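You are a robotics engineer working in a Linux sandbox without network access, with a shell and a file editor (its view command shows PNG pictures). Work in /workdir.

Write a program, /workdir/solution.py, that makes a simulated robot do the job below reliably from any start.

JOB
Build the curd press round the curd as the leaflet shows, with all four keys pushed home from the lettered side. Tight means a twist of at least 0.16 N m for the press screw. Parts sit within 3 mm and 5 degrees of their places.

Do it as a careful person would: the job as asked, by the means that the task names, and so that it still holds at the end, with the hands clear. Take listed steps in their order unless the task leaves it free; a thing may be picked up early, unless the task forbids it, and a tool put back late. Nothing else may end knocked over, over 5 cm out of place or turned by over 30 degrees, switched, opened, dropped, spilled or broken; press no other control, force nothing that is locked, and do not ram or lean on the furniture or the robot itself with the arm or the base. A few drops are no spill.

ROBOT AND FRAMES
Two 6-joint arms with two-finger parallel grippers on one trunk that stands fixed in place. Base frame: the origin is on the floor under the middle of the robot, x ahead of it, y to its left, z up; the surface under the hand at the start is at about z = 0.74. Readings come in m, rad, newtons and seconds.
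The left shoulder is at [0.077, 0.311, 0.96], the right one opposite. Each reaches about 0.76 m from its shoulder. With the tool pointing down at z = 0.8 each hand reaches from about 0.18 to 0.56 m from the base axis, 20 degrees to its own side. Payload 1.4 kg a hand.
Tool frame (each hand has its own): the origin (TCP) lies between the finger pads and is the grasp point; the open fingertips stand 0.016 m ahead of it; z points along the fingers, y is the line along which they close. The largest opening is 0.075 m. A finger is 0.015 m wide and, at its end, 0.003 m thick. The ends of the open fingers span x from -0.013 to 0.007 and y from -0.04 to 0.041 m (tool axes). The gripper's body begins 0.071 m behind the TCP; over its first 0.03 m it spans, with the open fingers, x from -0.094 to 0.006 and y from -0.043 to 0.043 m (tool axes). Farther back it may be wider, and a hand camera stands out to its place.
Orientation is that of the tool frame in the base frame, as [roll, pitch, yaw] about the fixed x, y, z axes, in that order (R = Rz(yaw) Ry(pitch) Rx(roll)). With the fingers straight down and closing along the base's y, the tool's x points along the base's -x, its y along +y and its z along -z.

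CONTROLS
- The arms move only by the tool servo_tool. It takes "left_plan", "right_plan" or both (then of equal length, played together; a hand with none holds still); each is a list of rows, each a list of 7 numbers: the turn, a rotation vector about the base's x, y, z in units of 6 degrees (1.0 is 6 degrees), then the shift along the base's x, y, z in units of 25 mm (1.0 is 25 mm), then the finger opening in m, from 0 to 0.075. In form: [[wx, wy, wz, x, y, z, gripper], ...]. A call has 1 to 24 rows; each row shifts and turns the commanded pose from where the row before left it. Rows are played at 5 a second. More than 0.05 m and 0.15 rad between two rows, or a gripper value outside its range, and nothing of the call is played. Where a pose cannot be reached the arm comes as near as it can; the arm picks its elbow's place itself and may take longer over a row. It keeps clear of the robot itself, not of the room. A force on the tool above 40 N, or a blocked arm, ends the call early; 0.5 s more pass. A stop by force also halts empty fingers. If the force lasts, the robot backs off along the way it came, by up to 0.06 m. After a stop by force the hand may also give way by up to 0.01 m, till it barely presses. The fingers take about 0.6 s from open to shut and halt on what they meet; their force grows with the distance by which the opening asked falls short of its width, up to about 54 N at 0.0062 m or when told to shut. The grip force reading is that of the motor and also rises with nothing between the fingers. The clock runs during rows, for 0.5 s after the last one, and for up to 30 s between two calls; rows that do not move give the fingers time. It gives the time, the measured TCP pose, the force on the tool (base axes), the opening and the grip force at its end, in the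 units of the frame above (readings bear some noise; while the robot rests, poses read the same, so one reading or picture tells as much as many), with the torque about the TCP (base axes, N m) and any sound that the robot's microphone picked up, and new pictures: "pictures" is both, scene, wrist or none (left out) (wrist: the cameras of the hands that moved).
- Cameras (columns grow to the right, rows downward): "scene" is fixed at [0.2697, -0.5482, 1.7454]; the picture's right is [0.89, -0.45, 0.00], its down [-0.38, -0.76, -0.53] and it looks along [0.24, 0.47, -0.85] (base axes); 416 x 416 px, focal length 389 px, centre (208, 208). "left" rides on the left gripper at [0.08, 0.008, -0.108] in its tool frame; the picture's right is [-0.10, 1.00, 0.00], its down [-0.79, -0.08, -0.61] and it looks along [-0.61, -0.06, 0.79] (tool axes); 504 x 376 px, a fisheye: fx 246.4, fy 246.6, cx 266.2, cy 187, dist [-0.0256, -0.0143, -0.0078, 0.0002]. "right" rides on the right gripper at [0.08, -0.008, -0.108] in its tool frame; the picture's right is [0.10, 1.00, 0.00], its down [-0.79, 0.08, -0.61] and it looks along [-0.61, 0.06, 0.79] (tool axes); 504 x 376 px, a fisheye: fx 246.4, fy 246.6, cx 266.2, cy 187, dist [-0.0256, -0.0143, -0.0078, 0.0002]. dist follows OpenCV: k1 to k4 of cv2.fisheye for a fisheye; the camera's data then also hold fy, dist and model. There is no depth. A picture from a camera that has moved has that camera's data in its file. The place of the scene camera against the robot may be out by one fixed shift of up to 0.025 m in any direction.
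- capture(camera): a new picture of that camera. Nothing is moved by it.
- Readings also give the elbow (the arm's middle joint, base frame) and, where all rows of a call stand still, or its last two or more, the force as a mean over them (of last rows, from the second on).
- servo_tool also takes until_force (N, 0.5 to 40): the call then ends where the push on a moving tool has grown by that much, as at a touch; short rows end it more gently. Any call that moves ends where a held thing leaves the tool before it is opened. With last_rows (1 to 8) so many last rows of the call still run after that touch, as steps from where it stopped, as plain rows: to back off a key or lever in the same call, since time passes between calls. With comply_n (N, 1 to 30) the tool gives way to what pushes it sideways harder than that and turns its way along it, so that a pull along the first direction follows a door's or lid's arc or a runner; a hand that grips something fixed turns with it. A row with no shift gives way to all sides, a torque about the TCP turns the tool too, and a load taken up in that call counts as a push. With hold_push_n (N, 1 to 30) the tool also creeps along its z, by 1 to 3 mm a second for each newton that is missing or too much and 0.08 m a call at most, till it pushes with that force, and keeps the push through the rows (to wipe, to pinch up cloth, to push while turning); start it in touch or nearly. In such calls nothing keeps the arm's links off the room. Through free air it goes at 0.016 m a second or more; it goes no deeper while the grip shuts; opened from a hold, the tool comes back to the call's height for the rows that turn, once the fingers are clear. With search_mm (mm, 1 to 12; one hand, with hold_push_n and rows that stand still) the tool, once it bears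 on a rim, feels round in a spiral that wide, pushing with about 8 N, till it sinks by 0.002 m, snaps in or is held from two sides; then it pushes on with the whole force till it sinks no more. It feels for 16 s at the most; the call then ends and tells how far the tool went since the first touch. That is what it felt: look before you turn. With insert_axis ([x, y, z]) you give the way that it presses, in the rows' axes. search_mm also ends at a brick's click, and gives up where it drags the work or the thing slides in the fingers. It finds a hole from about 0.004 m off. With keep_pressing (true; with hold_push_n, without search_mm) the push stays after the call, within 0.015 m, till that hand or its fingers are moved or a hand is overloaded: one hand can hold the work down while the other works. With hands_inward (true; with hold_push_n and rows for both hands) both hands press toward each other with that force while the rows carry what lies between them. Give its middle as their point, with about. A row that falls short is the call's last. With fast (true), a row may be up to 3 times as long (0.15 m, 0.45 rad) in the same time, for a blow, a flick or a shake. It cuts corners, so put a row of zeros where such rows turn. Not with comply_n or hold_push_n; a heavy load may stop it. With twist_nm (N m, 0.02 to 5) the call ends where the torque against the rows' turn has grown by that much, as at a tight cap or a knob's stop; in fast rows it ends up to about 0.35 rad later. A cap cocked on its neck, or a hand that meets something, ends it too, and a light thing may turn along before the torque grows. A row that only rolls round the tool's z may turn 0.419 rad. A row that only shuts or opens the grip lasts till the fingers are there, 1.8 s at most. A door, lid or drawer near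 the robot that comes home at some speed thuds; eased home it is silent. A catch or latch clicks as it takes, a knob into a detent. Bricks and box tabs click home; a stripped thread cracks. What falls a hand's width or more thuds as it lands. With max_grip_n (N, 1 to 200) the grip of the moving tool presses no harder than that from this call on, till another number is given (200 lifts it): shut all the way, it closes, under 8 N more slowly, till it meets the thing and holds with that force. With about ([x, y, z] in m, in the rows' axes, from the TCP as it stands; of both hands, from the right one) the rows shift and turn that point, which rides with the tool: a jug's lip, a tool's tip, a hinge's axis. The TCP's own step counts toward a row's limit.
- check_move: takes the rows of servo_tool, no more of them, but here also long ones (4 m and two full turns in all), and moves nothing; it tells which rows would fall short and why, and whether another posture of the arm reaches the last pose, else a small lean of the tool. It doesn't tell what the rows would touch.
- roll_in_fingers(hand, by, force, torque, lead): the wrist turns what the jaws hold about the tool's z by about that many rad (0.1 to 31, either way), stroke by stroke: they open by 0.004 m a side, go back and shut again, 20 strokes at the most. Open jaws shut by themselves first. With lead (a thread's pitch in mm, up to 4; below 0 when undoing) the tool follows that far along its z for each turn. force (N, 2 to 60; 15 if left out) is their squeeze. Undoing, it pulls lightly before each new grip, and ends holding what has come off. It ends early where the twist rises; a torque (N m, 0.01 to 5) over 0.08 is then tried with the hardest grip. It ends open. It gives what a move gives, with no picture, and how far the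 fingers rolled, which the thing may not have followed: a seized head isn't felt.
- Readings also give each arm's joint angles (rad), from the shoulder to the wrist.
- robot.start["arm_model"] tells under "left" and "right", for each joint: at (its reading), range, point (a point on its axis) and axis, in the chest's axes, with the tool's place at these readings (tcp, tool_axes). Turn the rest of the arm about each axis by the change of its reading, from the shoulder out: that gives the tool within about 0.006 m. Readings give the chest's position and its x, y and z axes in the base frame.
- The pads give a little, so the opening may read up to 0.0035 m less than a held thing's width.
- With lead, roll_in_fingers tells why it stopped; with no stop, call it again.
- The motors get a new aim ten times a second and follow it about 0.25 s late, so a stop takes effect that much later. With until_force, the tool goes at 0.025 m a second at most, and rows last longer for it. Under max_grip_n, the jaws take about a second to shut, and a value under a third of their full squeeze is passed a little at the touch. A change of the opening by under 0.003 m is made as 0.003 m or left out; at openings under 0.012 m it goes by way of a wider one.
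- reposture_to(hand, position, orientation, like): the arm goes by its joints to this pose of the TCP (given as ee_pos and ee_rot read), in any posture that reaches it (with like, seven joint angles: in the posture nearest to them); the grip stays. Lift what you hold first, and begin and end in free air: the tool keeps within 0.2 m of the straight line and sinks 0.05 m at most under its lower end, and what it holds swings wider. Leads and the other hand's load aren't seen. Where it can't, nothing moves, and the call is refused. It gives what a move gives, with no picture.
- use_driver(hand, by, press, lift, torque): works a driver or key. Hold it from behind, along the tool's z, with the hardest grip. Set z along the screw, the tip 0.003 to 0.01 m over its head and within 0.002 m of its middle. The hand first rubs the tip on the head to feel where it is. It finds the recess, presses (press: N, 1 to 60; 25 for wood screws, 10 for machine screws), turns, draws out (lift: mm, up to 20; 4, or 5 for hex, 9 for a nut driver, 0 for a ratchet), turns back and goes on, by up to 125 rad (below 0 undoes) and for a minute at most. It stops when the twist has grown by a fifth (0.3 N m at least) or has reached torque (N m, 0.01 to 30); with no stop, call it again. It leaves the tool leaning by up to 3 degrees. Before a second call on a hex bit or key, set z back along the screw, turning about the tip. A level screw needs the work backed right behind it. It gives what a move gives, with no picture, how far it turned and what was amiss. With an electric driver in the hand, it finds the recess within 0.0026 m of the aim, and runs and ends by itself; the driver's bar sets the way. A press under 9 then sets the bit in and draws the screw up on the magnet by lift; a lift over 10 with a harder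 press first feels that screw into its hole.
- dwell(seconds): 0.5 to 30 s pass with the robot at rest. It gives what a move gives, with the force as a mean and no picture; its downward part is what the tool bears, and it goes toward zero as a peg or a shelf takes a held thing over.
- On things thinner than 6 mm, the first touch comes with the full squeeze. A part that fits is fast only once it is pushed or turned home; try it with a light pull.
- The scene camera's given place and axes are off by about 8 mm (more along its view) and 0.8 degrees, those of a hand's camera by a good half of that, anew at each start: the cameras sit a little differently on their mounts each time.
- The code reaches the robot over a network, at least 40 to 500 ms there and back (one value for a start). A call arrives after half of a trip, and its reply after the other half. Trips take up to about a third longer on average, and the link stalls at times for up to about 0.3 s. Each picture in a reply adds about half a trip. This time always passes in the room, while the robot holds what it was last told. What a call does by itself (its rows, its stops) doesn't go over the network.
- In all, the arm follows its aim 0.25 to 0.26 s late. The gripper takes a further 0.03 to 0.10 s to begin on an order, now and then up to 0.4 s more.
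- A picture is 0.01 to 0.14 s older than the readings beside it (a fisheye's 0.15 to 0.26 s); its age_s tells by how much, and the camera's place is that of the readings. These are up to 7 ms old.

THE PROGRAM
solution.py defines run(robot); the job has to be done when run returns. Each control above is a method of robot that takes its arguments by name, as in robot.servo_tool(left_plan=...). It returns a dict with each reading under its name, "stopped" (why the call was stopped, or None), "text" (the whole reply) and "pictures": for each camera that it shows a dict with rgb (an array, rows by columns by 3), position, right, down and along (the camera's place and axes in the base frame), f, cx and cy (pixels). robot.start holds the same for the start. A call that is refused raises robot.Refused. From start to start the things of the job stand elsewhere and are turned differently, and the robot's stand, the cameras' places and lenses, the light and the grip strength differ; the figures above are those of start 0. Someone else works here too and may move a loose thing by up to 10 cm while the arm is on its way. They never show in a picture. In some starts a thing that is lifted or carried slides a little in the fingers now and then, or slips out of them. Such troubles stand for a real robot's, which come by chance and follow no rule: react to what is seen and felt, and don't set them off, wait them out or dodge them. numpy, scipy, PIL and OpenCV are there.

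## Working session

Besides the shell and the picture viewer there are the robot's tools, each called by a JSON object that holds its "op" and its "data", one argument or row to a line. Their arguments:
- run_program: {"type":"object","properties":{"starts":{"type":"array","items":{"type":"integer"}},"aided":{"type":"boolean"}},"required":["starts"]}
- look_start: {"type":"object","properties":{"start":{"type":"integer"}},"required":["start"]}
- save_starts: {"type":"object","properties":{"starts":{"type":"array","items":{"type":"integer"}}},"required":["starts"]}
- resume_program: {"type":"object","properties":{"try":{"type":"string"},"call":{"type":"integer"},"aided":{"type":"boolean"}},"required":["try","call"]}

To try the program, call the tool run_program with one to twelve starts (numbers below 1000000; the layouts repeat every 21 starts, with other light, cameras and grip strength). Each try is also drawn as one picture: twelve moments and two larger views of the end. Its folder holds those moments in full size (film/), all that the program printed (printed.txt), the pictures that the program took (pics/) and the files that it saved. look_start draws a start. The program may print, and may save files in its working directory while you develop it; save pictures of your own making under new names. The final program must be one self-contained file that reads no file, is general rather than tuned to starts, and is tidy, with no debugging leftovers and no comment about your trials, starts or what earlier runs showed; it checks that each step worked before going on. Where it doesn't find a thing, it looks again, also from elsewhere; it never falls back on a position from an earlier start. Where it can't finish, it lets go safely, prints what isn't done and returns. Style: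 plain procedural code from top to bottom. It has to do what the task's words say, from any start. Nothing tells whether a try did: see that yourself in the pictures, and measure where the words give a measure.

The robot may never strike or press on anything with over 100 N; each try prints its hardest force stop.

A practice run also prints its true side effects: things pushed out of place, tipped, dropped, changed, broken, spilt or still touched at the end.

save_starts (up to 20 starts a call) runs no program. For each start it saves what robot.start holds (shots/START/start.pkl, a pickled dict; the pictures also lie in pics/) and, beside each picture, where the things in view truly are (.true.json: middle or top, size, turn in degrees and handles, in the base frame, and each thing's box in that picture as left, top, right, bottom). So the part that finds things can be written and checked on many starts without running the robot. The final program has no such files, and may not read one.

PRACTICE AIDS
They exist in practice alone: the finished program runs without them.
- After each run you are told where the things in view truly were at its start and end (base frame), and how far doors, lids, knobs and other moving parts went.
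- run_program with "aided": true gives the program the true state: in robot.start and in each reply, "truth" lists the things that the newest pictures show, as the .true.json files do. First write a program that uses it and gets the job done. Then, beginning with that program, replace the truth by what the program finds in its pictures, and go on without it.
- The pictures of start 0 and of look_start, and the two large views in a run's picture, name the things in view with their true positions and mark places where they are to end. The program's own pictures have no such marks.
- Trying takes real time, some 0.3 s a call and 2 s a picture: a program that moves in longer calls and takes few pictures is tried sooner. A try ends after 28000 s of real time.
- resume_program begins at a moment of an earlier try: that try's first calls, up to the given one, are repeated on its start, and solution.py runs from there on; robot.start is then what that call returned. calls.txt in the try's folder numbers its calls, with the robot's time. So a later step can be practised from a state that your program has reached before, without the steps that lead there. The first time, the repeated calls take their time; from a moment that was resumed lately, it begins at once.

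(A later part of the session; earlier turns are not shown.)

```bash
cd /workdir; cat src/c_parts.py src/i_grasp.py
```

```text
def key_shape(shank):
    """A key along y, from the shoulder of its head; the tip is tapered."""
    taper = [((4 * a, shank - 5, 4 * b), (2.2 * a, shank, 2.2 * b)) for a in BOTH for b in BOTH]
    return shape([block(16, 22, -8, 8, y=-11), block(8, shank - 5, -4, 4, y=(shank - 5) / 2), block(4.4, 5, -2.2, 2.2, y=shank - 2.5)],
                 lines=taper, skip=[block(9, 4.9, -5, 5, y=shank - 5 + 2.45)], fillet=1)


def curd_shape(width):
    corners = [block(9, 9, z - 4.5, z + 4.5, 42 * a, width / 2 * b) for a in BOTH for b in BOTH for z in (0, 40)]
    return shape([block(84, width, 0, 40)], skip=corners, fillet=4)


def square(size, z):
    return [((a * size / 2, b * size / 2, z), (-b * size / 2, a * size / 2, z)) for a in BOTH for b in BOTH]


BASE = shape([block(270, 130, -40, 0)],
             [block(26.6, 26.6, -32, 1, x=100 * s) for s in BOTH] + [block(140.6, 14.4, -12, 1, y=37.4 * s) for s in BOTH]
             + [block(89, 58, -3, 1)] + [block(9, 110, -23.2, -14.2, x=100 * s, y=-20) for s in BOTH], step=4)
PLATE = shape([block(88, 57, 0, 11)], [block(3, 70, 8, 12, x=12.1 * (i - 2.5)) for i in range(6)])
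PLATE.weights[(np.abs(PLATE.points[:, :2]) < np.array([43, 28]) * MM).all(1)] *= 0.3
CURD = curd_shape(54)
SIDE_BOARD = shape([block(140, 14, 0, 74)], [block(10.8, 10, -1, 75, x=50 * s, y=7) for s in BOTH])
END_BOARD = shape([block(9.8, 70, 0, 62)], fillet=1.5)
FOLLOWER = shape([block(88, 59, 0, 10)], rounds=[(0, 0, 16, 10, 31), (0, 0, 9.3, 31, 31)])
PAD = shape([], rounds=[(0, 0, 9, 0, 19)], fillet=1.6)
UPRIGHT = shape([block(26, 26, 0, 132.5), block(18, 18, 132.5, 174), block(12, 12, 174, 178)],
                [block(9, 40, z - 4.5, z + 4.5) for z in (13, 159.5)], skip=[block(20, 20, 173.9, 177.9)])
LONG_KEY = key_shape(88)
SHORT_KEY = key_shape(42)
BEAM = shape([block(250, 40, 0, 22)], [block(19, 19, -1, 23, x=100 * s) for s in BOTH], [(0, 0, 7.9, 22, 22)], square(22, 22), step=3)
SCREW = shape([block(56, 13.4, 46, 64)], rounds=[(0, 0, 7.1, 0, 37.5), (0, 0, 12, 37.5, 46)], fillet=2)
HOLDER = shape([], rounds=[(0, 0, 14, 0, 20), (0, 0, 7.8, 20, 20)])
TRAYS = {"left": shape([block(276.6, 291.3, -10, 0)], step=5), "right": shape([block(283, 288.6, -10, 0)], step=5)}
CLEATS = {"left": [block(26, 32, 0, 12, x, y) for x in (56.3, 111.3) for y in (65, -90.5)],
          "right": [block(6, 22, 0, 4, x, y) for x, y in ((-32, 114.6), (-32, 64.6), (-76, 14.6), (-76, -35.4))]}

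FLAT = np.eye(3)
ON_SIDE = rx(90 * DEG)
ON_END = ry(90 * DEG)
ALONG_X = rz(-90 * DEG)


def kind(form, colour, *rests):
    """rests: the ways a part may lie, each as its orientation, the heights of its outlines in mm and its period in degrees."""
    return SimpleNamespace(form=form, colour=colour, rests=rests)


KINDS = {
    "left tray": kind(TRAYS["left"], "pale", (rz(-30 * DEG), [5], 60)),
    "right tray": kind(TRAYS["right"], "pale", (rz(-30 * DEG), [5], 60)),
    "base": kind(BASE, "oak", (FLAT, [40], 180)),
    "beam": kind(BEAM, "walnut", (FLAT, [21], 180)),
    "long key": kind(LONG_KEY, "red", (FLAT, [11], 360)),
    "short key": kind(SHORT_KEY, "blue", (FLAT, [11], 360)),
    "curd": kind(CURD, "white", (FLAT, [39], 180)),
    "plate": kind(PLATE, "walnut", (FLAT, [7.9], 180)),
    "side board": kind(SIDE_BOARD, "oak", (FLAT, [73], 360), (ON_SIDE, [13], 180), (ON_SIDE.T, [13], 180), (ON_END, [139], 360)),
    "end board": kind(END_BOARD, "walnut", (FLAT, [61], 180), (ON_END, [9], 180)),
    "upright": kind(UPRIGHT, "oak", (ON_SIDE @ rz(90 * DEG), [21], 360)),
    "follower": kind(FOLLOWER, "oak", (FLAT, [9, 30], 180)),
    "holder": kind(HOLDER, "oak", (FLAT, [19], 1)),
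    "screw": kind(SCREW, "black", (ON_SIDE, [11], 360), (FLAT, [62], 180)),
    "pad": kind(PAD, "brass", (FLAT, [18], 1), (ON_SIDE, [9], 180))}

# The racks and rests of the trays: what each is made for, where (mm) and how turned.
RACKS = {
    "left": [(name, (x, y, 0), R) for name, y, R in (("side board", 65, ALONG_X), ("end board", -90.5, FLAT)) for x in (56.3, 111.3)],
    "right": [("long key", (-108, y, 8), ALONG_X) for y in (114.6, 64.6)] + [("short key", (-108, y, 8), ALONG_X) for y in (14.6, -35.4)]
    + [("upright", (x, 124.4, 13), ON_SIDE @ rz(90 * DEG)) for x in (0, 52)] + [("holder", (-87.4, -98.8, 0), FLAT)]}


# ---------------------------------------------------------------- choosing a grasp

PAD_POINT = 10 * MM
OPENING_ROOM = 9 * MM


def pinches(points, axes, width, leans=range(-48, 49, 6), skews=(0,), top=1000, spare=0):
    """Tool poses in a part's frame that close along the axes at the points (x, y, z in mm, and a cost), at many leans.

    A skewed tool comes at the part askew, with a wider span, and the part rights itself between the closing fingers.
    """
    axis, point, flip, lean, skew = map(np.array, zip(*itertools.product(axes, points, BOTH, leans, skews)))
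    closing, down = axis * flip[:, None], np.where(np.abs(axis[:, 2:]) > 0.9, Y, -Z)
    R = np.stack([np.cross(closing, down), closing, down], -1) @ ry(lean * DEG)
    tool, gripped = (frame(point[:, :3] * MM, axes) @ frame(-PAD_POINT * Z) for axes in (R @ rx(skew * DEG), R))
    bite = top - (carry(tool, [[0, s * width * MM / 2, 16 * MM] for s in BOTH])[..., 2] / MM).max(1)
    cost = point[:, 3] + np.abs(skew) / 15 + np.maximum(8 - bite, 0) / 8
    span = width + spare + 6 * np.ceil(np.abs(skew) / 12)
    return tuple(column[bite > 3] for column in (tool, gripped, np.full(len(R), width * MM), span * MM, cost))


def either_way_up(form, group):
    """Grasps, and the same ones from below, for a part that is alike upside down; once in the hand, it counts as held from above."""
    tool, *rest = group
    return group, (pivot(middle_of(form), np.pi * X) @ tool, *rest)


def grasp_table(*groups):
    tool, gripped, width, span, cost = map(np.concatenate, zip(*groups))
    return SimpleNamespace(tool=tool, gripped=gripped, width=width, span=span, cost=cost)


def some_of(table, rows):
    return SimpleNamespace(**{name: column[rows] for name, column in vars(table).items()})


def unhindered(form, table):
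    """Those of the grasps with which a part stays clear of the gripper's body."""
    body = gripper_balls(WIDE)
    body = body[body[:, 2] < -60 * MM]
    return some_of(table, clearance(carry(table.tool, body[:, :3]), body[:, 3], [(form, np.eye(4))], floor=-1) > 3 * MM)


ALL_ROUND = rz(np.arange(12) * np.pi / 12) @ Y
SKEWS = range(-24, 25, 6)
STEEP = range(-78, 79, 6)
ASLANT = [lean * s for lean in (42, 48, 54, 60, 66, 78, 90) for s in BOTH]
KEY_GRASPS = grasp_table(pinches([(0, y, z, abs(y + 11) / 20 + (z - 2) / 10) for y in (-11, -15, -19) for z in (2, 4, 6)], [X], 16, STEEP))
GRASPS = {
    "base": grasp_table(pinches([(x, 0, -4, abs(x) / 15) for x in (0, -12, 12)], [Y], 60.4, skews=(0, -8, 8))),
    "plate": grasp_table(pinches([(x, 0, z, abs(x) / 40) for x in (0, -15, 15, -30, 30) for z in (12, 13)], [Y], 57, skews=SKEWS, top=12)),
    "curd": grasp_table(pinches([(x, 0, z, abs(x) / 12 + (z - 20) / 20) for x in (0, -8, 8) for z in (20, 28)], [Y], 54, skews=SKEWS, top=40)),
    "side board": grasp_table(pinches([(x, 0, z, abs(x) / 50 + abs(z - 68) / 30) for x in (0, -25, 25) for z in (64, 68, 70, 72)], [Y], 14, skews=SKEWS, top=74)),
    "end board": grasp_table(pinches([(0, y, z, abs(y) / 25 + abs(z - 56) / 30) for y in (0, -12, 12) for z in (52, 56, 58, 60)], [X], 10, skews=SKEWS, top=62),
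                             *either_way_up(END_BOARD, pinches([(x, 0, z, 2) for x in (-6.5, -5, 5, 6.5) for z in (40, 52)], [Y], 70, ASLANT)),
                             pinches([(x, y, 31, 2.5) for x in (-6.5, 6.5) for y in (-15, 0, 15)], [Z], 62, [s * lean for s in BOTH for lean in range(42, 139, 12)])),
    "follower": grasp_table(pinches([(0, 0, 22, 0), (0, 0, 26, 0.3)], ALL_ROUND, 32)),
    "pad": grasp_table(pinches([(0, 0, z, (z - 15) / 6) for z in (15, 17, 19)], ALL_ROUND, 18, STEEP),
                       pinches([(0, 4, z, 0.3) for z in (9.5, 13)], [X], 18, STEEP), pinches([(0, y, 9.5, 0.5) for y in (2, 4.5)], [Z], 19, range(108, 253, 6))),
    "upright": unhindered(UPRIGHT, grasp_table(pinches([(0, 0, z, abs(z - 100) / 100) for z in (70, 85, 100, 115, 125)], [Y], 26, range(-90, 91, 3)))),
    "long key": KEY_GRASPS,
    "short key": KEY_GRASPS,
    "beam": grasp_table(pinches([(x, 0, z, abs(x) / 50 + (z - 11) / 40) for x in (0, -20, 20, -40, 40) for z in (11, 15, 19)], [Y], 40, skews=SKEWS, top=22)),
    "screw": grasp_table(pinches([(0, 0, 57, 0)], [Y], 14), pinches([(0, y, 55, 0.2) for y in (0, -4, 4)], [X], 56, range(-126, 127, 6), (0, -12, 12), spare=5),
                         pinches([(0, y, 12, 1.5) for y in (-2, 2)], [X], 14.2, (-99, -90, -81, 81, 90, 99)))}


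def opening_for(width):
    return min(width + OPENING_ROOM, WIDE)


def rate_poses(arm, T, width, solids, rated):
    """Lower the marks in rated by how cramped the arm is with the tool at T; minus infinity where it cannot be there."""
    live = np.isfinite(rated)
    marks = np.full(rated.shape, -np.inf)
    for size in np.unique(width):
        some = live & (width == size)
        q = posture(arm, T[some])
        free = leeway(q)
        room = np.full(len(q), -1.0)
        room[free > 0.03] = arm_room(arm, q[free > 0.03], opening_for(size), solids)
        marks[some] = np.where(room > -1 * MM, -np.maximum(5 * np.maximum(0.2 - free, 0), np.maximum(1 - room / (5 * MM), 0) ** 2), -np.inf)
    return np.minimum(rated, marks)


def ways_out(T):
    """Three directions in which the hand may leave a pose: backward, slanting and upward."""
    return np.array([unit(-T[..., :3, 2] * (1 - share) + Z * share) for share in (0, 0.5, 1)])


def rate_visit(arm, T, width, solids, rated):
    """Rate tool poses that the open hand has to get to or leave, for each of its ways out."""
    rated = rate_poses(arm, T, width, solids, rated)
    marks = np.array([rated - 0.02 * i for i in range(3)])
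    for (i, way), distance in itertools.product(enumerate(ways_out(T)), (15 * MM, 45 * MM)):
        marks[i] = rate_poses(arm, shifted(T, way * distance), width, solids, marks[i])
    return marks


def rate_pick(arm, table, T, solids, way=Z):
    """Marks for taking a thing that lies at T with each grasp, and drawing it out along way."""
    tools = T @ table.tool
    marks = rate_poses(arm, shifted(tools, 25 * MM * way), table.span, [], np.where(tools[..., 2, 2] < -0.3, 0.0, -np.inf))
    return rate_visit(arm, tools, table.span, solids, marks) - table.cost / 2 - 0.3 * (1 + tools[..., 2, 2])


def rate_place(arm, table, T, before, solids):
    """Marks for bringing a thing by way of the poses before to T with each grasp, and leaving it there."""
    tools = T @ table.gripped
    marks = np.zeros(tools.shape[:-2])
    for U in (*before, T):
        marks = rate_poses(arm, U @ table.gripped, table.width - OPENING_ROOM, solids, marks)
    return rate_visit(arm, tools, table.width, solids, marks) - table.cost / 2 - 0.3 * (1 + tools[..., 2, 2])


def seat_for(thing, on, place, R, way=-Z, depth=5, lead=(0, 0, 0), slant=(0, 0, 0), shoves=(), rest=0, drop=0, cost=0.0):
    """A place (mm) for a part on another (None: the room): how it is turned, and the way and depth that it goes in.

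    With a lead, the part is offered that far aside and slanted by so many degrees, so that one corner, its toe,
    goes in first; the shoves (N), one after the other, take the toe into the seat's corner.
    With a rest, the hand lets go so many mm short of the place and then pokes the part home; with a drop, it lets it fall that far.
    """
    local, aside = frame((np.array(place) - rest * way) * MM, R), np.array(lead) * MM
    corners = carry(local, corners_of(thing.form.boxes).reshape(-1, 3))
    front = corners[corners @ way > (corners @ way).max() - 0.5 * MM]
    middle, half = (front.max(0) + front.min(0)) / 2, np.ptp(front, axis=0) / 2
    return Node(on=on, local=local, way=way, depth=(depth - rest) * MM, rest=rest * MM, drop=drop * MM, cost=cost, aside=aside,
                slant=np.sign(aside) * slant * DEG, shoves=[-np.sign(aside) * shove for shove in shoves],
                toe=carry(inv(local), middle - np.sign(aside) * half), foot=carry(inv(local), middle), sole=carry(inv(local), front))


def moved_seat(seat, by):
    """The seat as if it lay elsewhere; its mouth moves only sideways."""
    return Node(**{**vars(seat), "local": shifted(seat.local, by), "depth": seat.depth + by @ seat.way})


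def seat_pose(seat):
    return pose_of(seat.on) @ seat.local


def seat_way(seat):
    return pose_of(seat.on)[:3, :3] @ seat.way


def entry_pose(seat, deep, aside=0.0, slanted=0.0):
    """The pose of a part whose toe has gone deep past the seat's mouth, with shares of the seat's lead and slant."""
    local = pivot(carry(seat.local, seat.toe), np.cross(seat.way, seat.slant * slanted)) @ seat.local
    return pose_of(seat.on) @ shifted(local, seat.way * (deep - seat.depth) + seat.aside * aside)


def misfit(thing, seat):
    """How far a part is short of its seat, how far beside its line, and how much it is turned from it."""
    T, home, way = pose_of(thing), seat_pose(seat), seat_way(seat)
    off = carry(home, seat.foot) - carry(T, seat.foot)
    angle = np.arccos(min(1.0, abs(T[:3, 2] @ home[:3, 2]))) if thing.name in ("pad", "screw") else norm(gap(T, home)[:3])
    return off @ way, norm(off - way * (off @ way)), angle


def sunk(thing, seat, point):
    """How far a point of a part's sole has gone past the mouth of its seat."""
    return seat.depth - (carry(seat_pose(seat), point) - carry(pose_of(thing), point)) @ seat_way(seat)


def engaged(thing, seat):
    """Whether a part is already some way into a seat."""
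    short, beside, angle = misfit(thing, seat)
    return seat.on is not None and short < seat.depth - 6 * MM and beside < 3 * MM and angle < 8 * DEG


def rate_seat(arm, thing, table, seat, solids):
    entry = [entry_pose(seat, -15 * MM, 1, 1), entry_pose(seat, 0, 1, 1), entry_pose(seat, 0), entry_pose(seat, seat.depth / 2)]
    before = [pose_of(thing)] if engaged(thing, seat) else entry
    return rate_place(arm, table, seat_pose(seat), before, solids).max(0) - seat.cost


def is_roomy(form, spots, solids, room):
    """For each of the spots, whether a thing there has level ground and nothing else that far all round it."""
    points = carry(spots, thinned(form.points, 60))
    heights = np.array([ground((points + room * way).reshape(-1, 3)).reshape(points.shape[:2]) for way in (X, -X, Y, -Y)])
    return (np.ptp(heights, axis=(0, 2)) == 0) & (clearance(points + (room + 8 * MM) * Z, 0, solids) > room + 6 * MM)


def free_spots(thing, solids):
    """Poses in which a thing could be put down on the level, clear of everything else. The stubby pad may be let go aslant."""
    form, rng, count = thing.form, np.random.default_rng(thing.detours + len(thing.misses)), 3000
    rests = np.array([R for R, _, _ in thing.kind.rests if form is not SCREW or R is not FLAT])
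    R = rz(rng.uniform(0, 2 * np.pi, count)) @ rests[rng.integers(len(rests), size=count)]
    R = turn(rng.uniform(-1, 1, (count, 3)) * 15 * DEG * (form is PAD)) @ R
    middles = rng.uniform([0.34, -0.48, 0], [0.58, 0.48, 0], (count, 3))
    middles[::3, :2] = carry(thing.origin, middle_of(form))[:2] + rng.normal(0, 30 * MM, (count // 3, 2))
    spots = frame(middles, R) @ frame(-middle_of(form))
    points = carry(spots, thinned(form.points, 60))
    spots = shifted(spots, (ground(middles) - points[..., 2].min(1))[:, None] * Z)
    return spots[(points[..., 0].min(1) > 0.29) & (overhang(points) < -20 * MM) & is_roomy(form, spots, solids, 6 * MM)]


def rate_stopovers(thing, spots, seats, solids):
    """For each spot, the mark of the best way on from there to one of the seats, if need be by way of a spot that is much like it."""
    table, marks = GRASPS[thing.name], np.full(len(spots), -6.0)
    if thing.form is PAD:
        spots = np.array([pad_at_rest(T) for T in spots])
    for arm in job.arms if seats else ():
        place = np.max([rate_seat(arm, thing, table, seat, solids) for seat in seats], 0)
        rows = best_rows(place)
        marks = np.maximum(marks, (rate_pick(arm, some_of(table, rows), spots[:, None], solids).max(0) + place[rows]).max(1, initial=-np.inf))
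    return np.maximum(marks, (marks - 2 - np.linalg.norm(spots[:, None] - spots, axis=(2, 3))).max(1))


def plan_move(thing, seats):
    """The best arm and grasp to take a thing to one of the seats; else to a stopover or a free spot, to take it anew there.

    Grasps like those that have missed count for less, and so does each further detour. Where the fingers
    reach too far past the thing to put it down anywhere, it is let go a little above the ground.
    """
    solids, options = obstacles(thing), [(-np.inf, None, 0, None)]
    if thing.parent in job.arms:
        arms, picks = [thing.parent], [np.zeros(1)]
        table = grasp_table((inv(thing.local)[None], inv(thing.local)[None], [thing.parent.grip_width], [thing.parent.grip_width], [0.0]))
        options.append((-20, thing.parent, 0, seat_for(thing, None, thing.origin[:3, 3] / MM, thing.origin[:3, :3])))
    else:
        arms, table = job.arms, GRASPS[thing.name]
        thing.origin, thing.awkward = pose_of(thing), False
        missed = sum(np.exp(-np.square((pose_of(thing) @ table.tool - T) * [2, 2, 2, 50]).sum((1, 2))) for T in thing.misses)
        picks = [rate_pick(arm, table, pose_of(thing), solids, -seat_way(thing.seat) if thing.seat else Z).max(0) - missed for arm in arms]
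    detours = [(seat, rate_stopovers(thing, seat_pose(seat)[None], seats, solids)[0] - 0.7) for seat in thing.stopovers if not engaged(thing, seat)]
    for (arm, pick), (seat, onward) in itertools.product(zip(arms, picks), [] if thing.awkward else [(seat, 0) for seat in seats] + detours):
        rows = np.flatnonzero(np.isfinite(pick))
        if len(rows):
            marks = pick[rows] + rate_seat(arm, thing, some_of(table, rows), seat, solids) + onward
            options.append((marks.max(), arm, rows[marks.argmax()], seat))
    spots, toll = None, 0.5 + 0.4 * max(0, thing.detours - 1)
    for batch, enough in enumerate((-1.3, -2.2, -3, -4)):
        best = max(option[0] for option in options)
        if best > enough + 0.5 - toll - min((seat.cost for seat in seats), default=0):
            break
        spots = free_spots(thing, solids) if spots is None else spots
        some = shifted(spots[120 * batch:120 * batch + 120], (best <= -20) * batch * 3 * MM * Z)
        if not len(some):
            break
        by_the_press = (np.abs(carry(inv(pose_of(job.base)), some[:, :3, 3]))[:, :2] < (0.22, 0.17)).all(1) * len(job.built) > 2
        onward = rate_stopovers(thing, some, seats, solids) - 0.3 * ~is_roomy(thing.form, some, solids, 18 * MM) - 0.4 * by_the_press
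        for arm, pick in zip(arms, picks):
            rows = best_rows(pick)
            if len(rows):
                marks = rate_place(arm, some_of(table, rows), some[:, None], [shifted(some[:, None], 20 * MM * Z)], solids).max(0)
                marks += pick[rows] + onward[:, None] - toll
                k, i = np.unravel_index(marks.argmax(), marks.shape)
                options.append((marks[k, i], arm, rows[i], seat_for(thing, None, some[k, :3, 3] / MM, some[k, :3, :3])))
    mark, arm, row, seat = max(options, key=lambda option: option[0])
    if arm is None:
        lose(thing, f"no hand can take the {thing.name} to its place")
    return SimpleNamespace(mark=mark, arm=arm, grasp=some_of(table, [row]), seat=seat)


def best_rows(marks, count=30):
    """The best few grasps, and a spread of the others that are possible."""
    order = np.argsort(-marks)[:np.isfinite(marks).sum()]
    return np.unique(np.r_[order[:count // 2], order[:len(order) // 2 + 1:max(1, len(order) // count)]])


FINGERTIPS = np.array([(x, s * y, z) for x, y, z in ((-6.3, 1.5, 14.2), (7.5, 2, 16.3), (8, 6.3, -12.7), (-41, 2, -26)) for s in BOTH]) * MM
KEY_END = -22 * MM * Y


def plan_poke(key, seat):
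    """The arm, and its tool's pose when the key is home, for pushing the key with shut fingertips while the camera sees it from the side."""
    way, end = seat_way(seat), carry(seat_pose(seat), KEY_END)
    swing, lean, roll = np.array(list(itertools.product(range(-45, 46, 15), range(15, 66, 10), range(-180, 180, 15)))).T
    R = aim(np.arctan2(way[1], way[0]) / DEG + swing, lean, roll)
    shares = np.exp((way @ R) @ FINGERTIPS.T / (1.5 * MM))
    tips = shares @ FINGERTIPS / shares.sum(1, keepdims=True)
    tools, options = frame(end, R) @ frame(-tips), []
    for arm in job.arms:
        marks = np.where(tips[:, 2] > 13.5 * MM, 0.0, -np.inf)
        for back in np.linspace(-4 * MM, misfit(key, seat)[0] + 15 * MM, 3):
            marks = rate_poses(arm, shifted(tools, -back * way), np.full(len(R), -OPENING_ROOM), obstacles(key), marks)
        marks -= (unit(carry(tools, arm.camera.local[:3, 3]) - end - 25 * MM * way) @ way) ** 2 + 0.3 * (1 - way @ R[:, :, 2].T)
        options.append((marks.max(), arm, tools[marks.argmax()]))
    mark, arm, T = max(options, key=lambda option: option[0])
    if not np.isfinite(mark):
        raise Trouble(f"no hand can push the {key.name} home")
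    return arm, T
```

```bash
cd /workdir; cat src/k_skills.py
```

```text
# ---------------------------------------------------------------- taking and putting

TRIES = 12
ENTRIES = 5
GRIP_FORCES = {"curd": 3.5}
LIGHT_GRIP = 8
FULL_GRIP = 200
SQUASHES = {"curd": 10 * MM}


def way_out(arm, T, width, thing):
    marks = rate_visit(arm, T[None], np.array([width]), obstacles(thing), np.zeros(1))[:, 0]
    return ways_out(T)[marks.argmax()]


def withdraw(arm, thing, T, why):
    """Give up taking a thing, and go back to T; the thing has to be searched for."""
    thing.lost = True
    glide(arm, T)
    raise Trouble(why)


def take(arm, thing, grasp):
    """Close the hand on a thing, looking at it twice on the way; only lightly if it is askew in a rack, where it cannot right itself.

    The grasp counts as one that has missed till the hand has the thing.
    """
    tool, width, span = grasp.tool[0], grasp.width[0], grasp.span[0]
    planned = pose_of(thing) @ tool
    thing.misses.append(planned)
    way = way_out(arm, planned, span, thing)
    make_way(arm, reachable(arm, planned)[None])
    start = shifted(planned, 45 * MM * way)
    travel(arm, start, opening_for(span))
    trusted, thing.confirmed = thing.confirmed or thing.parent in (job.base, *job.built), False
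    if thing.seat is None:
        loosen(thing, spread([0.3, 0.3, 1], [1, 1, 0.3]))
    for back in (18 * MM, 0):
        if not look(arm, thing) and not trusted:
            withdraw(arm, thing, start, f"the {thing.name} is not where it was")
        if norm(gap(planned, pose_of(thing) @ tool) * [0.05, 0.05, 0.05, 1, 1, 1]) > 12 * MM:
            thing.misses.pop()
            raise Trouble(f"the {thing.name} lies otherwise than was thought")
        if back:
            glide(arm, shifted(pose_of(thing) @ tool, back * way))
    if land(arm, pose_of(thing) @ tool) > 4.5 * MM:
        withdraw(arm, thing, start, f"the fingers do not get round the {thing.name}")
    askew = (span - width) * (thing.parent in job.trays)
    set_fingers(arm, 0, max_grip_n=LIGHT_GRIP if askew else GRIP_FORCES.get(thing.name, FULL_GRIP))
    if not -SQUASHES.get(thing.name, 4.5 * MM) < arm.width - width < askew + 2.5 * MM:
        set_fingers(arm, opening_for(span))
        withdraw(arm, thing, start, f"the fingers missed the {thing.name}")
    thing.misses.pop()
    error = gap(np.eye(4), inv(pose_of(arm)) @ pose_of(thing) @ tool)
    attach(thing, arm, nudged(np.eye(4), error * [0, 1, 0, 1, 0, 1]) @ inv(grasp.gripped[0]), np.zeros((6, 6)))
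    loosen(thing, slide_of(thing, [0.7, 2, 0.7], [1.5, 0.4, 1.5]))
    if thing.name == "follower":
        loosen(thing, spread([0, 0, 3], 0, thing.local))
    arm.held, arm.grip_width = thing, width


def lift(arm):
    """Draw the held thing up from where it lies, or out of its seat, into which it falls back if it slips; then grip it firmly unless it is soft."""
    thing, seat = arm.held, arm.held.seat
    out = -seat_way(seat) * max(seat.depth - misfit(thing, seat)[0] + 10 * MM, 25 * MM) if seat else 25 * MM * Z
    if seat and seat.on:
        thing.seat = Node(**{**vars(seat), "drop": -seat.way[2] * seat.depth * 2})
        bear(arm, seat.foot, (pose_of(thing), 0, 3))
    land(arm, shifted(pose_of(arm), out))
    thing.seat = None
    if thing.name not in GRIP_FORCES:
        set_fingers(arm, 0, max_grip_n=FULL_GRIP)
    inspect(arm, thing, None)


def draw_out(arm):
    """Lift the held part if it is still in the mouth of a seat."""
    seat = arm.held.seat
    if seat and sunk(arm.held, seat, seat.sole).max() > -3 * MM:
        lift(arm)


def look_with_both(arm, *things):
    return look(arm, job.base, *job.built, *things) + look(other_arm(arm), job.base, *job.built, *things)


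def inspect(arm, thing, seat):
    """Look at a part, and with both cameras if it has to fit a seat on another; whether it showed.

    In the fingers, the curd is narrower than it is by itself, and is apt to slide down.
    """
    if arm.held is thing:
        loosen(thing, slide_of(thing, [0.03, 0.4, 0.03], [0.3, 0.02, 10 if thing.name == "curd" else 0.3]))
        thing.form = curd_shape(arm.width / MM - 1) if thing.name == "curd" else thing.form
    if seat is None or seat.on is None:
        return bool(look(arm, thing))
    seen = look_with_both(arm, thing)
    if job.base not in seen:
        lose(job.base, "the base is not where it was")
    return thing in seen


def station_watcher(arm, seat, anew=False):
    """Bring the other hand's camera to where it sees the held part go in, from a different side, and if anew from another than so far."""
    thing, watcher = arm.held, other_arm(arm)
    inward = (thing.form.points - seat.foot) @ (seat.local[:3, :3].T @ seat.way)
    span = (10 if seat.way[2] else 25) * MM
    off = np.abs(inward - min(0, misfit(thing, seat)[0] - seat.depth) + span)
    rim = thing.form.points[off <= max(span, off.min()) + 1 * MM]
    points = carry(pose_of(thing), thinned(rim, 24))
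    own, last = (unit(pose_of(hand.camera)[:3, 3] - points.mean(0)) for hand in (arm, watcher))
    closing = pose_of(arm)[:3, 1]
    home = seat_pose(seat) @ inv(thing.local)
    postures = [arm.q, posture(arm, home), posture(arm, shifted(home, 45 * MM * way_out(arm, home, arm.width, thing)))]
    screens = [part for q in postures if np.isfinite(q).all() for part in arm_solids(arm, q, opening_for(arm.width))]
    watch(watcher, points, lambda ways: (ways @ own) ** 2 + 2 * (1 - np.abs(ways @ closing)) + np.abs(ways[:, 2] - 0.55)
          + anew * np.maximum(ways @ last, 0) ** 8, screens)


def side_view(viewer, thing, seat):
    """The points of a part that stand out of its seat, and the cost of looking at them along its way in or from the side as so far."""
    way, inward = seat_way(seat), thing.form.points @ (seat.local[:3, :3].T @ seat.way)
    points = carry(seat_pose(seat), thinned(thing.form.points[inward < inward.min() + 20 * MM], 24))
    last = unit(pose_of(viewer.camera)[:3, 3] - points.mean(0))
    return points, lambda ways: 1.5 * (ways @ way) ** 2 + np.maximum(ways @ last, 0) ** 8


def examine(arm, thing, seat):
    """Look at a part in its seat anew with both hands; if it does not sit there, it has to be taken again."""
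    for viewer, other in itertools.permutations((arm, other_arm(arm))):
        watch(viewer, *side_view(viewer, thing, seat), arm_solids(other, other.q, other.width))
    look_with_both(arm, thing)
    if not sits(thing, seat):
        thing.seat = moved_seat(seat, np.zeros(3))
        raise Trouble(f"the {thing.name} has not stayed in its place")


def bear(arm, point, *stages):
    """Move the held part through stages, each a pose for it, a force that it exerts at a point and a number of rows."""
    point = carry(arm.held.local, point)
    postures, efforts = [arm.q], [arm.command - arm.slack * JOINT_STICKING - arm.q]
    for T, force, rows in stages:
        q = reachable(arm, T @ inv(arm.held.local))
        postures.extend(np.linspace(postures[-1], q, rows + 1)[1:])
        efforts.extend(np.linspace(efforts[-1], give(arm, q, force * np.ones(3), point) + burden(arm, q), rows + 1)[1:])
    drive(arm, np.array(postures), np.array(efforts))


def line_up(arm, seat, anew):
    """Hold the part just before the mouth of its seat; if anew, have it watched from elsewhere."""
    thing = arm.held
    if anew and seat.on is not None:
        station_watcher(arm, seat, anew)
    for _ in range(3):
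        glide(arm, entry_pose(seat, -5 * MM, 1, 1) @ inv(thing.local))
        if seat.on is None:
            return
        inspect(arm, thing, seat)
        if norm(carry(pose_of(thing), seat.toe) - carry(entry_pose(seat, -5 * MM, 1, 1), seat.toe)) < 3.5 * MM:
            return


def set_toe(arm, seat):
    """Set the part's toe into the mouth of its seat."""
    T = entry_pose(seat, min(seat.depth, 4 * MM), 1, 1)
    bear(arm, seat.toe, (T, 0, 5), (T, 0.8 * bool(seat.shoves) * seat_way(seat), 3))


def toe_offset(thing, seat):
    """Where a part's toe is, from its place in the seat, along the axes of what has the seat."""
    return (carry(pose_of(thing), seat.toe) - carry(seat_pose(seat), seat.toe)) @ pose_of(seat.on)[:3, :3]


def enter(arm, seat):
    """Shove the part's toe into the corner of its seat and right it there; whether it stayed in."""
    thing, way, aside = arm.held, seat_way(seat), np.abs(np.sign(seat.aside))
    set_toe(arm, seat)
    for shove in seat.shoves:
        slanted, aside = aside, aside * (shove == 0)
        force, deep = pose_of(seat.on)[:3, :3] @ shove, sunk(thing, seat, seat.toe)
        bear(arm, seat.toe, (entry_pose(seat, deep, aside, slanted), 2 * way + force, 7),
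             (entry_pose(seat, min(seat.depth, deep + 4 * MM), aside, slanted), way + 0.45 * force, 4))
        deep = sunk(thing, seat, seat.toe)
        if deep < (2.5 if aside.any() else 0.8) * MM or toe_offset(thing, seat) @ unit(shove) > 7.5 * MM:
            return False
        if not aside.any():
            deep, down = (min(seat.depth, deep), 0) if seat.drop else (deep, way)
            bear(arm, seat.foot, (entry_pose(seat, deep), 2.5 * down + 0.8 * force, 7), (entry_pose(seat, min(seat.depth, deep + 4 * MM)), 1.5 * down, 5))
    return True


def enter_grooves(arm, seat):
    """Get an end board's toe into one groove, and then swing its heel into the other; whether both stayed in.

    The side boards lean away at a touch, so the board is shoved only along them and is steered across them.
    """
    def stage(deep, across, slanted, swing, down, along, rows):
        T = entry_pose(moved_seat(seat, across * MM * Y), deep * MM, 0, np.array([*slanted, 0]))
        return pivot(carry(T, seat.toe), swing * np.sign(seat.aside[0]) * DEG * Z) @ T, along * shove - down * Z, rows

    board, shove = arm.held, pose_of(seat.on)[:3, :3] @ seat.shoves[0]
    set_toe(arm, seat)
    bear(arm, seat.toe, stage(sunk(board, seat, seat.toe) / MM, 0, (1, 1), 1.2, 1.6, 1, 7), stage(7, 0, (1, 1), 1.2, 1, 0.45, 4))
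    if sunk(board, seat, seat.toe) < 1.5 * MM or toe_offset(board, seat) @ unit(seat.shoves[0]) > 7.5 * MM:
        return False
    bear(arm, seat.toe, stage(6, 2, (1, 1), 1.2, 0.3, 0.15, 5))
    across = 2 + 0.6 * np.clip(2 - toe_offset(board, seat)[1] / MM, -2.5, 2.5)
    bear(arm, seat.foot, stage(6, across, (1, 0.25), 1.2, 0.5, 0.1, 6), stage(6, across, (1, 0.25), -0.6, 0.8, 0.45, 6))
    bear(arm, seat.foot, stage(7, across, (0, 0), 0, 1.2, 0.45, 6), stage(13, 0.5, (0, 0), 0, 0.3, 0, 4))
    if sunk(board, seat, seat.foot) < 5 * MM:
        return False
    bear(arm, seat.foot, *(stage(15, -0.5, (0, 0), swing, 0, 0, 4) for swing in (1.5, -1.5, 0)))
    return True


def push(arm, seat):
    """Push the held part along its seat till it is home, wriggling it where it sticks; how deep it has got."""
    thing, way, stalls = arm.held, seat_way(seat), 0
    deep = sunk(thing, seat, seat.foot)
    while deep < seat.depth - 2 * MM and stalls < (3 if deep > 3 * MM else 2):
        ahead = entry_pose(seat, min(seat.depth, deep + (12 if deep > 8 * MM else 7) * MM))
        turns = [pose_of(seat.on)[:3, :3] @ np.roll(seat.way, k) * s * 1.5 * DEG for k in range(3) for s in BOTH if stalls]
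        wriggles = [(pivot(carry(ahead, seat.foot), vector) @ ahead, 1.5 * stalls * way, 3) for vector in turns]
        bear(arm, seat.foot, *wriggles, (ahead, 1.5 * stalls * way, 4))
        deep, before = sunk(thing, seat, seat.foot), deep
        stalls = stalls + 1 if deep < before + 3 * MM else 0
    return deep


def rest_in(arm, seat, deep):
    """Press the held part lightly down and let the seat take its weight, unless it is to drop in."""
    weight, down = np.outer([-WEIGHTS[arm.held.name], seat.way[2]], Z) * (seat.drop == 0)
    bear(arm, seat.foot, (entry_pose(seat, min(seat.depth, deep + 2 * MM)), weight + 1.5 * down, 4),
         (entry_pose(seat, min(seat.depth, deep + 1 * MM)), weight + 0.7 * down, 2))


def is_in(thing, seat):
    """Whether a part is so far in its seat that it stays there when it is let go."""
    short, beside, angle = misfit(thing, seat)
    deep = min(seat.depth - short, 16 * MM)
    enough = short < 5 * MM if thing.form is END_BOARD else deep >= min(0.55 * seat.depth, 16 * MM)
    return enough and beside < 2.5 * MM + 0.3 * deep and angle < 8 * DEG


def agreement(thing, T):
    """How well the newest pictures of both hands show a part at T."""
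    fits = []
    for arm in job.arms:
        arm.view.pose = pose_of(arm.camera)
        fits.append(fit(arm.view, thing.form, T, firmness(0.7, 0.5), in_the_way(thing, arm.view), (1.5, 1.0, 0.7)))
    return sum(found.score * found.length for found in fits) / (sum(found.length for found in fits) + 20)


def find_handle(screw):
    """The screw turns freely in its thread, so its handle is sought all round if it is not as expected; whether it shows."""
    if agreement(screw, pose_of(screw)) < 0.5:
        turns = frame(R=rz(np.arange(0, 180, 10) * DEG))
        marks = np.array([agreement(screw, pose_of(screw) @ T) for T in turns])
        if marks.max() > max(0.42, marks[0] + 0.1):
            screw.local = screw.local @ turns[marks.argmax()]
            loosen(screw, spread([0.5, 0.5, 6], 1))
            for arm in job.arms:
                observe(arm.view, screw)
    return agreement(screw, pose_of(screw)) > 0.35


def sits(thing, seat):
    """Whether a part that was let go sits in its seat, as far as the pictures tell."""
    short, beside, angle = misfit(thing, seat)
    if seat.on is None:
        return thing is not job.base or (beside < 15 * MM and angle < 7 * DEG)
    if seat.rest or thing.form is SCREW:
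        return (seat.rest > 0 or find_handle(thing)) and is_in(thing, seat)
    if seat.depth - sunk(thing, seat, seat.sole).min() > 1.9 * MM or beside > (1.8 if thing.name in SQUASHES else 2.7) * MM or angle > 3 * DEG:
        margin = np.interp(abs(short) + beside, [5 * MM, 15 * MM], [-0.02, 0.08])
        if agreement(thing, seat_pose(seat)) < max(0.45, agreement(thing, pose_of(thing)) + margin):
            return False
    attach(thing, seat.on, seat.local, spread(1, 1.2 if thing.name in SQUASHES else 0.5))
    for arm in job.arms:
        observe(arm.view, thing)
    return True


def leave(arm, seat):
    """Count the held part as lying in its seat, or else on what is under it."""
    thing, arm.held = arm.held, None
    thing.form = thing.kind.form
    if seat is None or seat.on is None:
        lay(thing, pose_of(thing), 1.5, 1.5)
    else:
        fall = np.clip(misfit(thing, seat)[0], 0, seat.drop) * seat.way
        attach(thing, seat.on, shifted(inv(pose_of(seat.on)) @ pose_of(thing), fall), spread(1.2, 1 + np.abs(seat.way)))


def release(arm, seat):
    """Open the hand and draw it back."""
    way = way_out(arm, pose_of(arm), arm.grip_width, arm.held)
    leave(arm, seat)
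    set_fingers(arm, opening_for(arm.grip_width))
    glide(arm, shifted(pose_of(arm), 45 * MM * way))


def abandon(arm):
    """Draw the hand back from a thing that has slipped out; it is lost unless it was in the mouth of its seat."""
    thing, seat = arm.held, arm.held.seat
    if not (seat and seat.on and sunk(thing, seat, seat.toe) > -0.2 * seat.drop and misfit(thing, seat)[1] < 6 * MM):
        thing.seat, thing.lost = None, True
    release(arm, thing.seat)


def holds(arm, seat, attempt):
    """Whether the held part may be let go; the curd, which nothing guides, has to have come down near enough to its place.

    A part that has met something each time that it was to be put down is in the end left on top of that.
    """
    thing = arm.held
    if seat.on is None:
        return thing is job.base or thing.name in SQUASHES or misfit(thing, seat)[0] < 6 * (1 + thing.balks) * MM
    if thing.name in SQUASHES:
        return misfit(thing, seat)[1] < (1.3 + 0.6 * attempt) * MM
    shake(thing, seat)
    inspect(arm, thing, seat)
    return is_in(thing, seat)


def insert(arm, seat):
    """Work the held part into a seat; after a miss it is drawn back and aimed a little differently."""
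    thing = arm.held
    for attempt in range(ENTRIES):
        across = np.roll(seat.way, 1) * np.cos(2.4 * attempt) + np.roll(seat.way, 2) * np.sin(2.4 * attempt)
        aimed = moved_seat(seat, across * max(0, attempt - 1) * 0.7 * MM)
        inside_already = attempt == 0 and engaged(thing, seat)
        if not inside_already:
            line_up(arm, aimed, attempt == 2)
        if inside_already or (enter_grooves if thing.form is END_BOARD and seat.on else enter)(arm, aimed):
            rest_in(arm, aimed, push(arm, aimed))
            if holds(arm, seat, attempt):
                return
        out = max(0, sunk(thing, seat, seat.sole).max()) + 5 * MM
        bear(arm, seat.foot, (pose_of(thing), 0, 3), (shifted(pose_of(thing), -out * seat_way(seat)), 0, 4 + int(out / (5 * MM))))
        if seat.on is None:
            thing.balks += 1
            raise Trouble(f"something lies where the {thing.name} was to be put down")
        shake(thing, seat)
    thing.awkward = True
    lose(job.base, f"the {thing.name} did not go in")


def shake(thing, seat):
    """Allow for what pushing may have moved: the press, the part that has the seat, and a part in the fingers."""
    loosen(job.base, spread([0, 0, 0.1], [0.3, 0.3, 0]) if seat.way[2] else spread([0, 0, 0.5], [1, 1, 0]))
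    if seat.on is not job.base:
        loosen(seat.on, spread(0.4, 0.4))
    if thing.parent in job.arms:
        loosen(thing, slide_of(thing, [0.3, 1.5, 0.3], [0.7, 0.1, 0.7]))


def put(arm, seat):
    """Bring the held part into a seat, let go of it and see that it sits there."""
    thing = arm.held
    if not engaged(thing, seat):
        draw_out(arm)
        make_way(arm, reachable(arm, seat_pose(seat) @ inv(thing.local))[None])
        travel(arm, entry_pose(seat, -15 * MM, 1, 1) @ inv(thing.local))
    thing.seat = seat
    if seat.on is not None:
        station_watcher(arm, seat)
    inspect(arm, thing, seat)
    insert(arm, moved_seat(seat, -seat.drop * seat.way))
    release(arm, seat)
    if not inspect(arm, thing, seat) and seat.on is None:
        lose(thing, f"the {thing.name} is not where it was put")
    if not sits(thing, seat):
        examine(arm, thing, seat)


def poke(key):
    """Push a key that is part of the way in right home with shut fingertips, harder each time that it is seen to be short."""
    seat = moved_seat(key.seat, key.seat.way * key.seat.rest)
    arm, T = plan_poke(key, seat)
    hold = inv(T) @ seat_pose(seat)
    make_way(arm, reachable(arm, T)[None])
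    travel(arm, shifted(T, -seat_way(seat) * (misfit(key, seat)[0] + 15 * MM)), 0)
    inspect(arm, key, seat)
    for force in (3, 4.5, 6):
        attach(key, arm, hold, np.zeros((6, 6)))
        arm.held, arm.grip_width = key, 0
        try:
            bear(arm, seat.foot, (entry_pose(seat, min(seat.depth, push(arm, seat))), force * seat_way(seat), 6))
        finally:
            leave(arm, seat)
        felt = misfit(key, seat)[0]
        key.local = shifted(seat.local, -seat.way * max(0, felt))
        glide(arm, entry_pose(seat, seat.depth - felt - 15 * MM) @ inv(hold))
        shake(key, seat)
        if not inspect(arm, key, seat) and felt < -9 * MM:
            lose(key, f"the {key.name} is not in its hole")
        if misfit(key, seat)[0] < 1.2 * MM:
            break
    if not sits(key, seat):
        raise Trouble(f"the {key.name} has not gone home")


def advance(thing, seats):
    """Take a part one move on toward one of its seats; whether it is home."""
    if job.base.lost and thing.parent in job.arms:
        draw_out(thing.parent)
    for part in (job.base, thing):
        if part.lost:
            seek(part)
    if thing.seat in seats and thing.parent not in job.arms:
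        if thing.seat.rest:
            poke(thing)
        else:
            examine(job.arms[1], thing, thing.seat)
        return True
    plan = plan_move(thing, seats)
    if plan.arm.held is None:
        take(plan.arm, thing, plan.grasp)
        if not engaged(thing, plan.seat):
            lift(plan.arm)
            plan = plan_move(thing, seats)
    thing.detours += plan.seat not in seats
    put(plan.arm, plan.seat)
    return plan.seat in seats and not plan.seat.rest


def persist(failure, step, *arguments):
    """Repeat a step till it tells that it is done."""
    job.berth = BERTH
    for _ in range(TRIES):
        try:
            arm, job.in_the_way = job.in_the_way, None
            if arm is not None:
                park(arm)
            if step(*arguments):
                return
        except SETBACKS as trouble:
            print(f"Trying again: {trouble}")
    raise Trouble(failure)


def install(thing, seats):
    """Get a part into one of its seats, whatever it takes: searching, taking it anew, trying again."""
    persist(f"the {thing.name} could not be put in its place", advance, thing, seats)
    thing.seats = seats
    if thing is not job.base:
        job.built.append(thing)


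def seen_home(key):
    """Whether a look with the right hand, from one of up to three sides, shows that a key is home."""
    arm, seat = job.arms[1], moved_seat(key.seat, key.seat.way * key.seat.rest)
    for _ in range(3):
        _, T = best_view(arm, *side_view(arm, key, seat))
        try:
            travel(arm, pose_of(arm) if T is None else T, WIDE)
        except Trouble:
            continue
        if key in look(arm, job.base, *job.built, key):
            return misfit(key, seat)[0] < 1.2 * MM
    return False


def recheck(key):
    """See that a key has stayed home; else push it home again, or fetch it back."""
    job.built.remove(key)
    loosen(key, spread(0.3, [0.2, 5, 0.2], key.local))
    if seen_home(key):
        job.built.append(key)
    else:
        install(key, key.seats)
```

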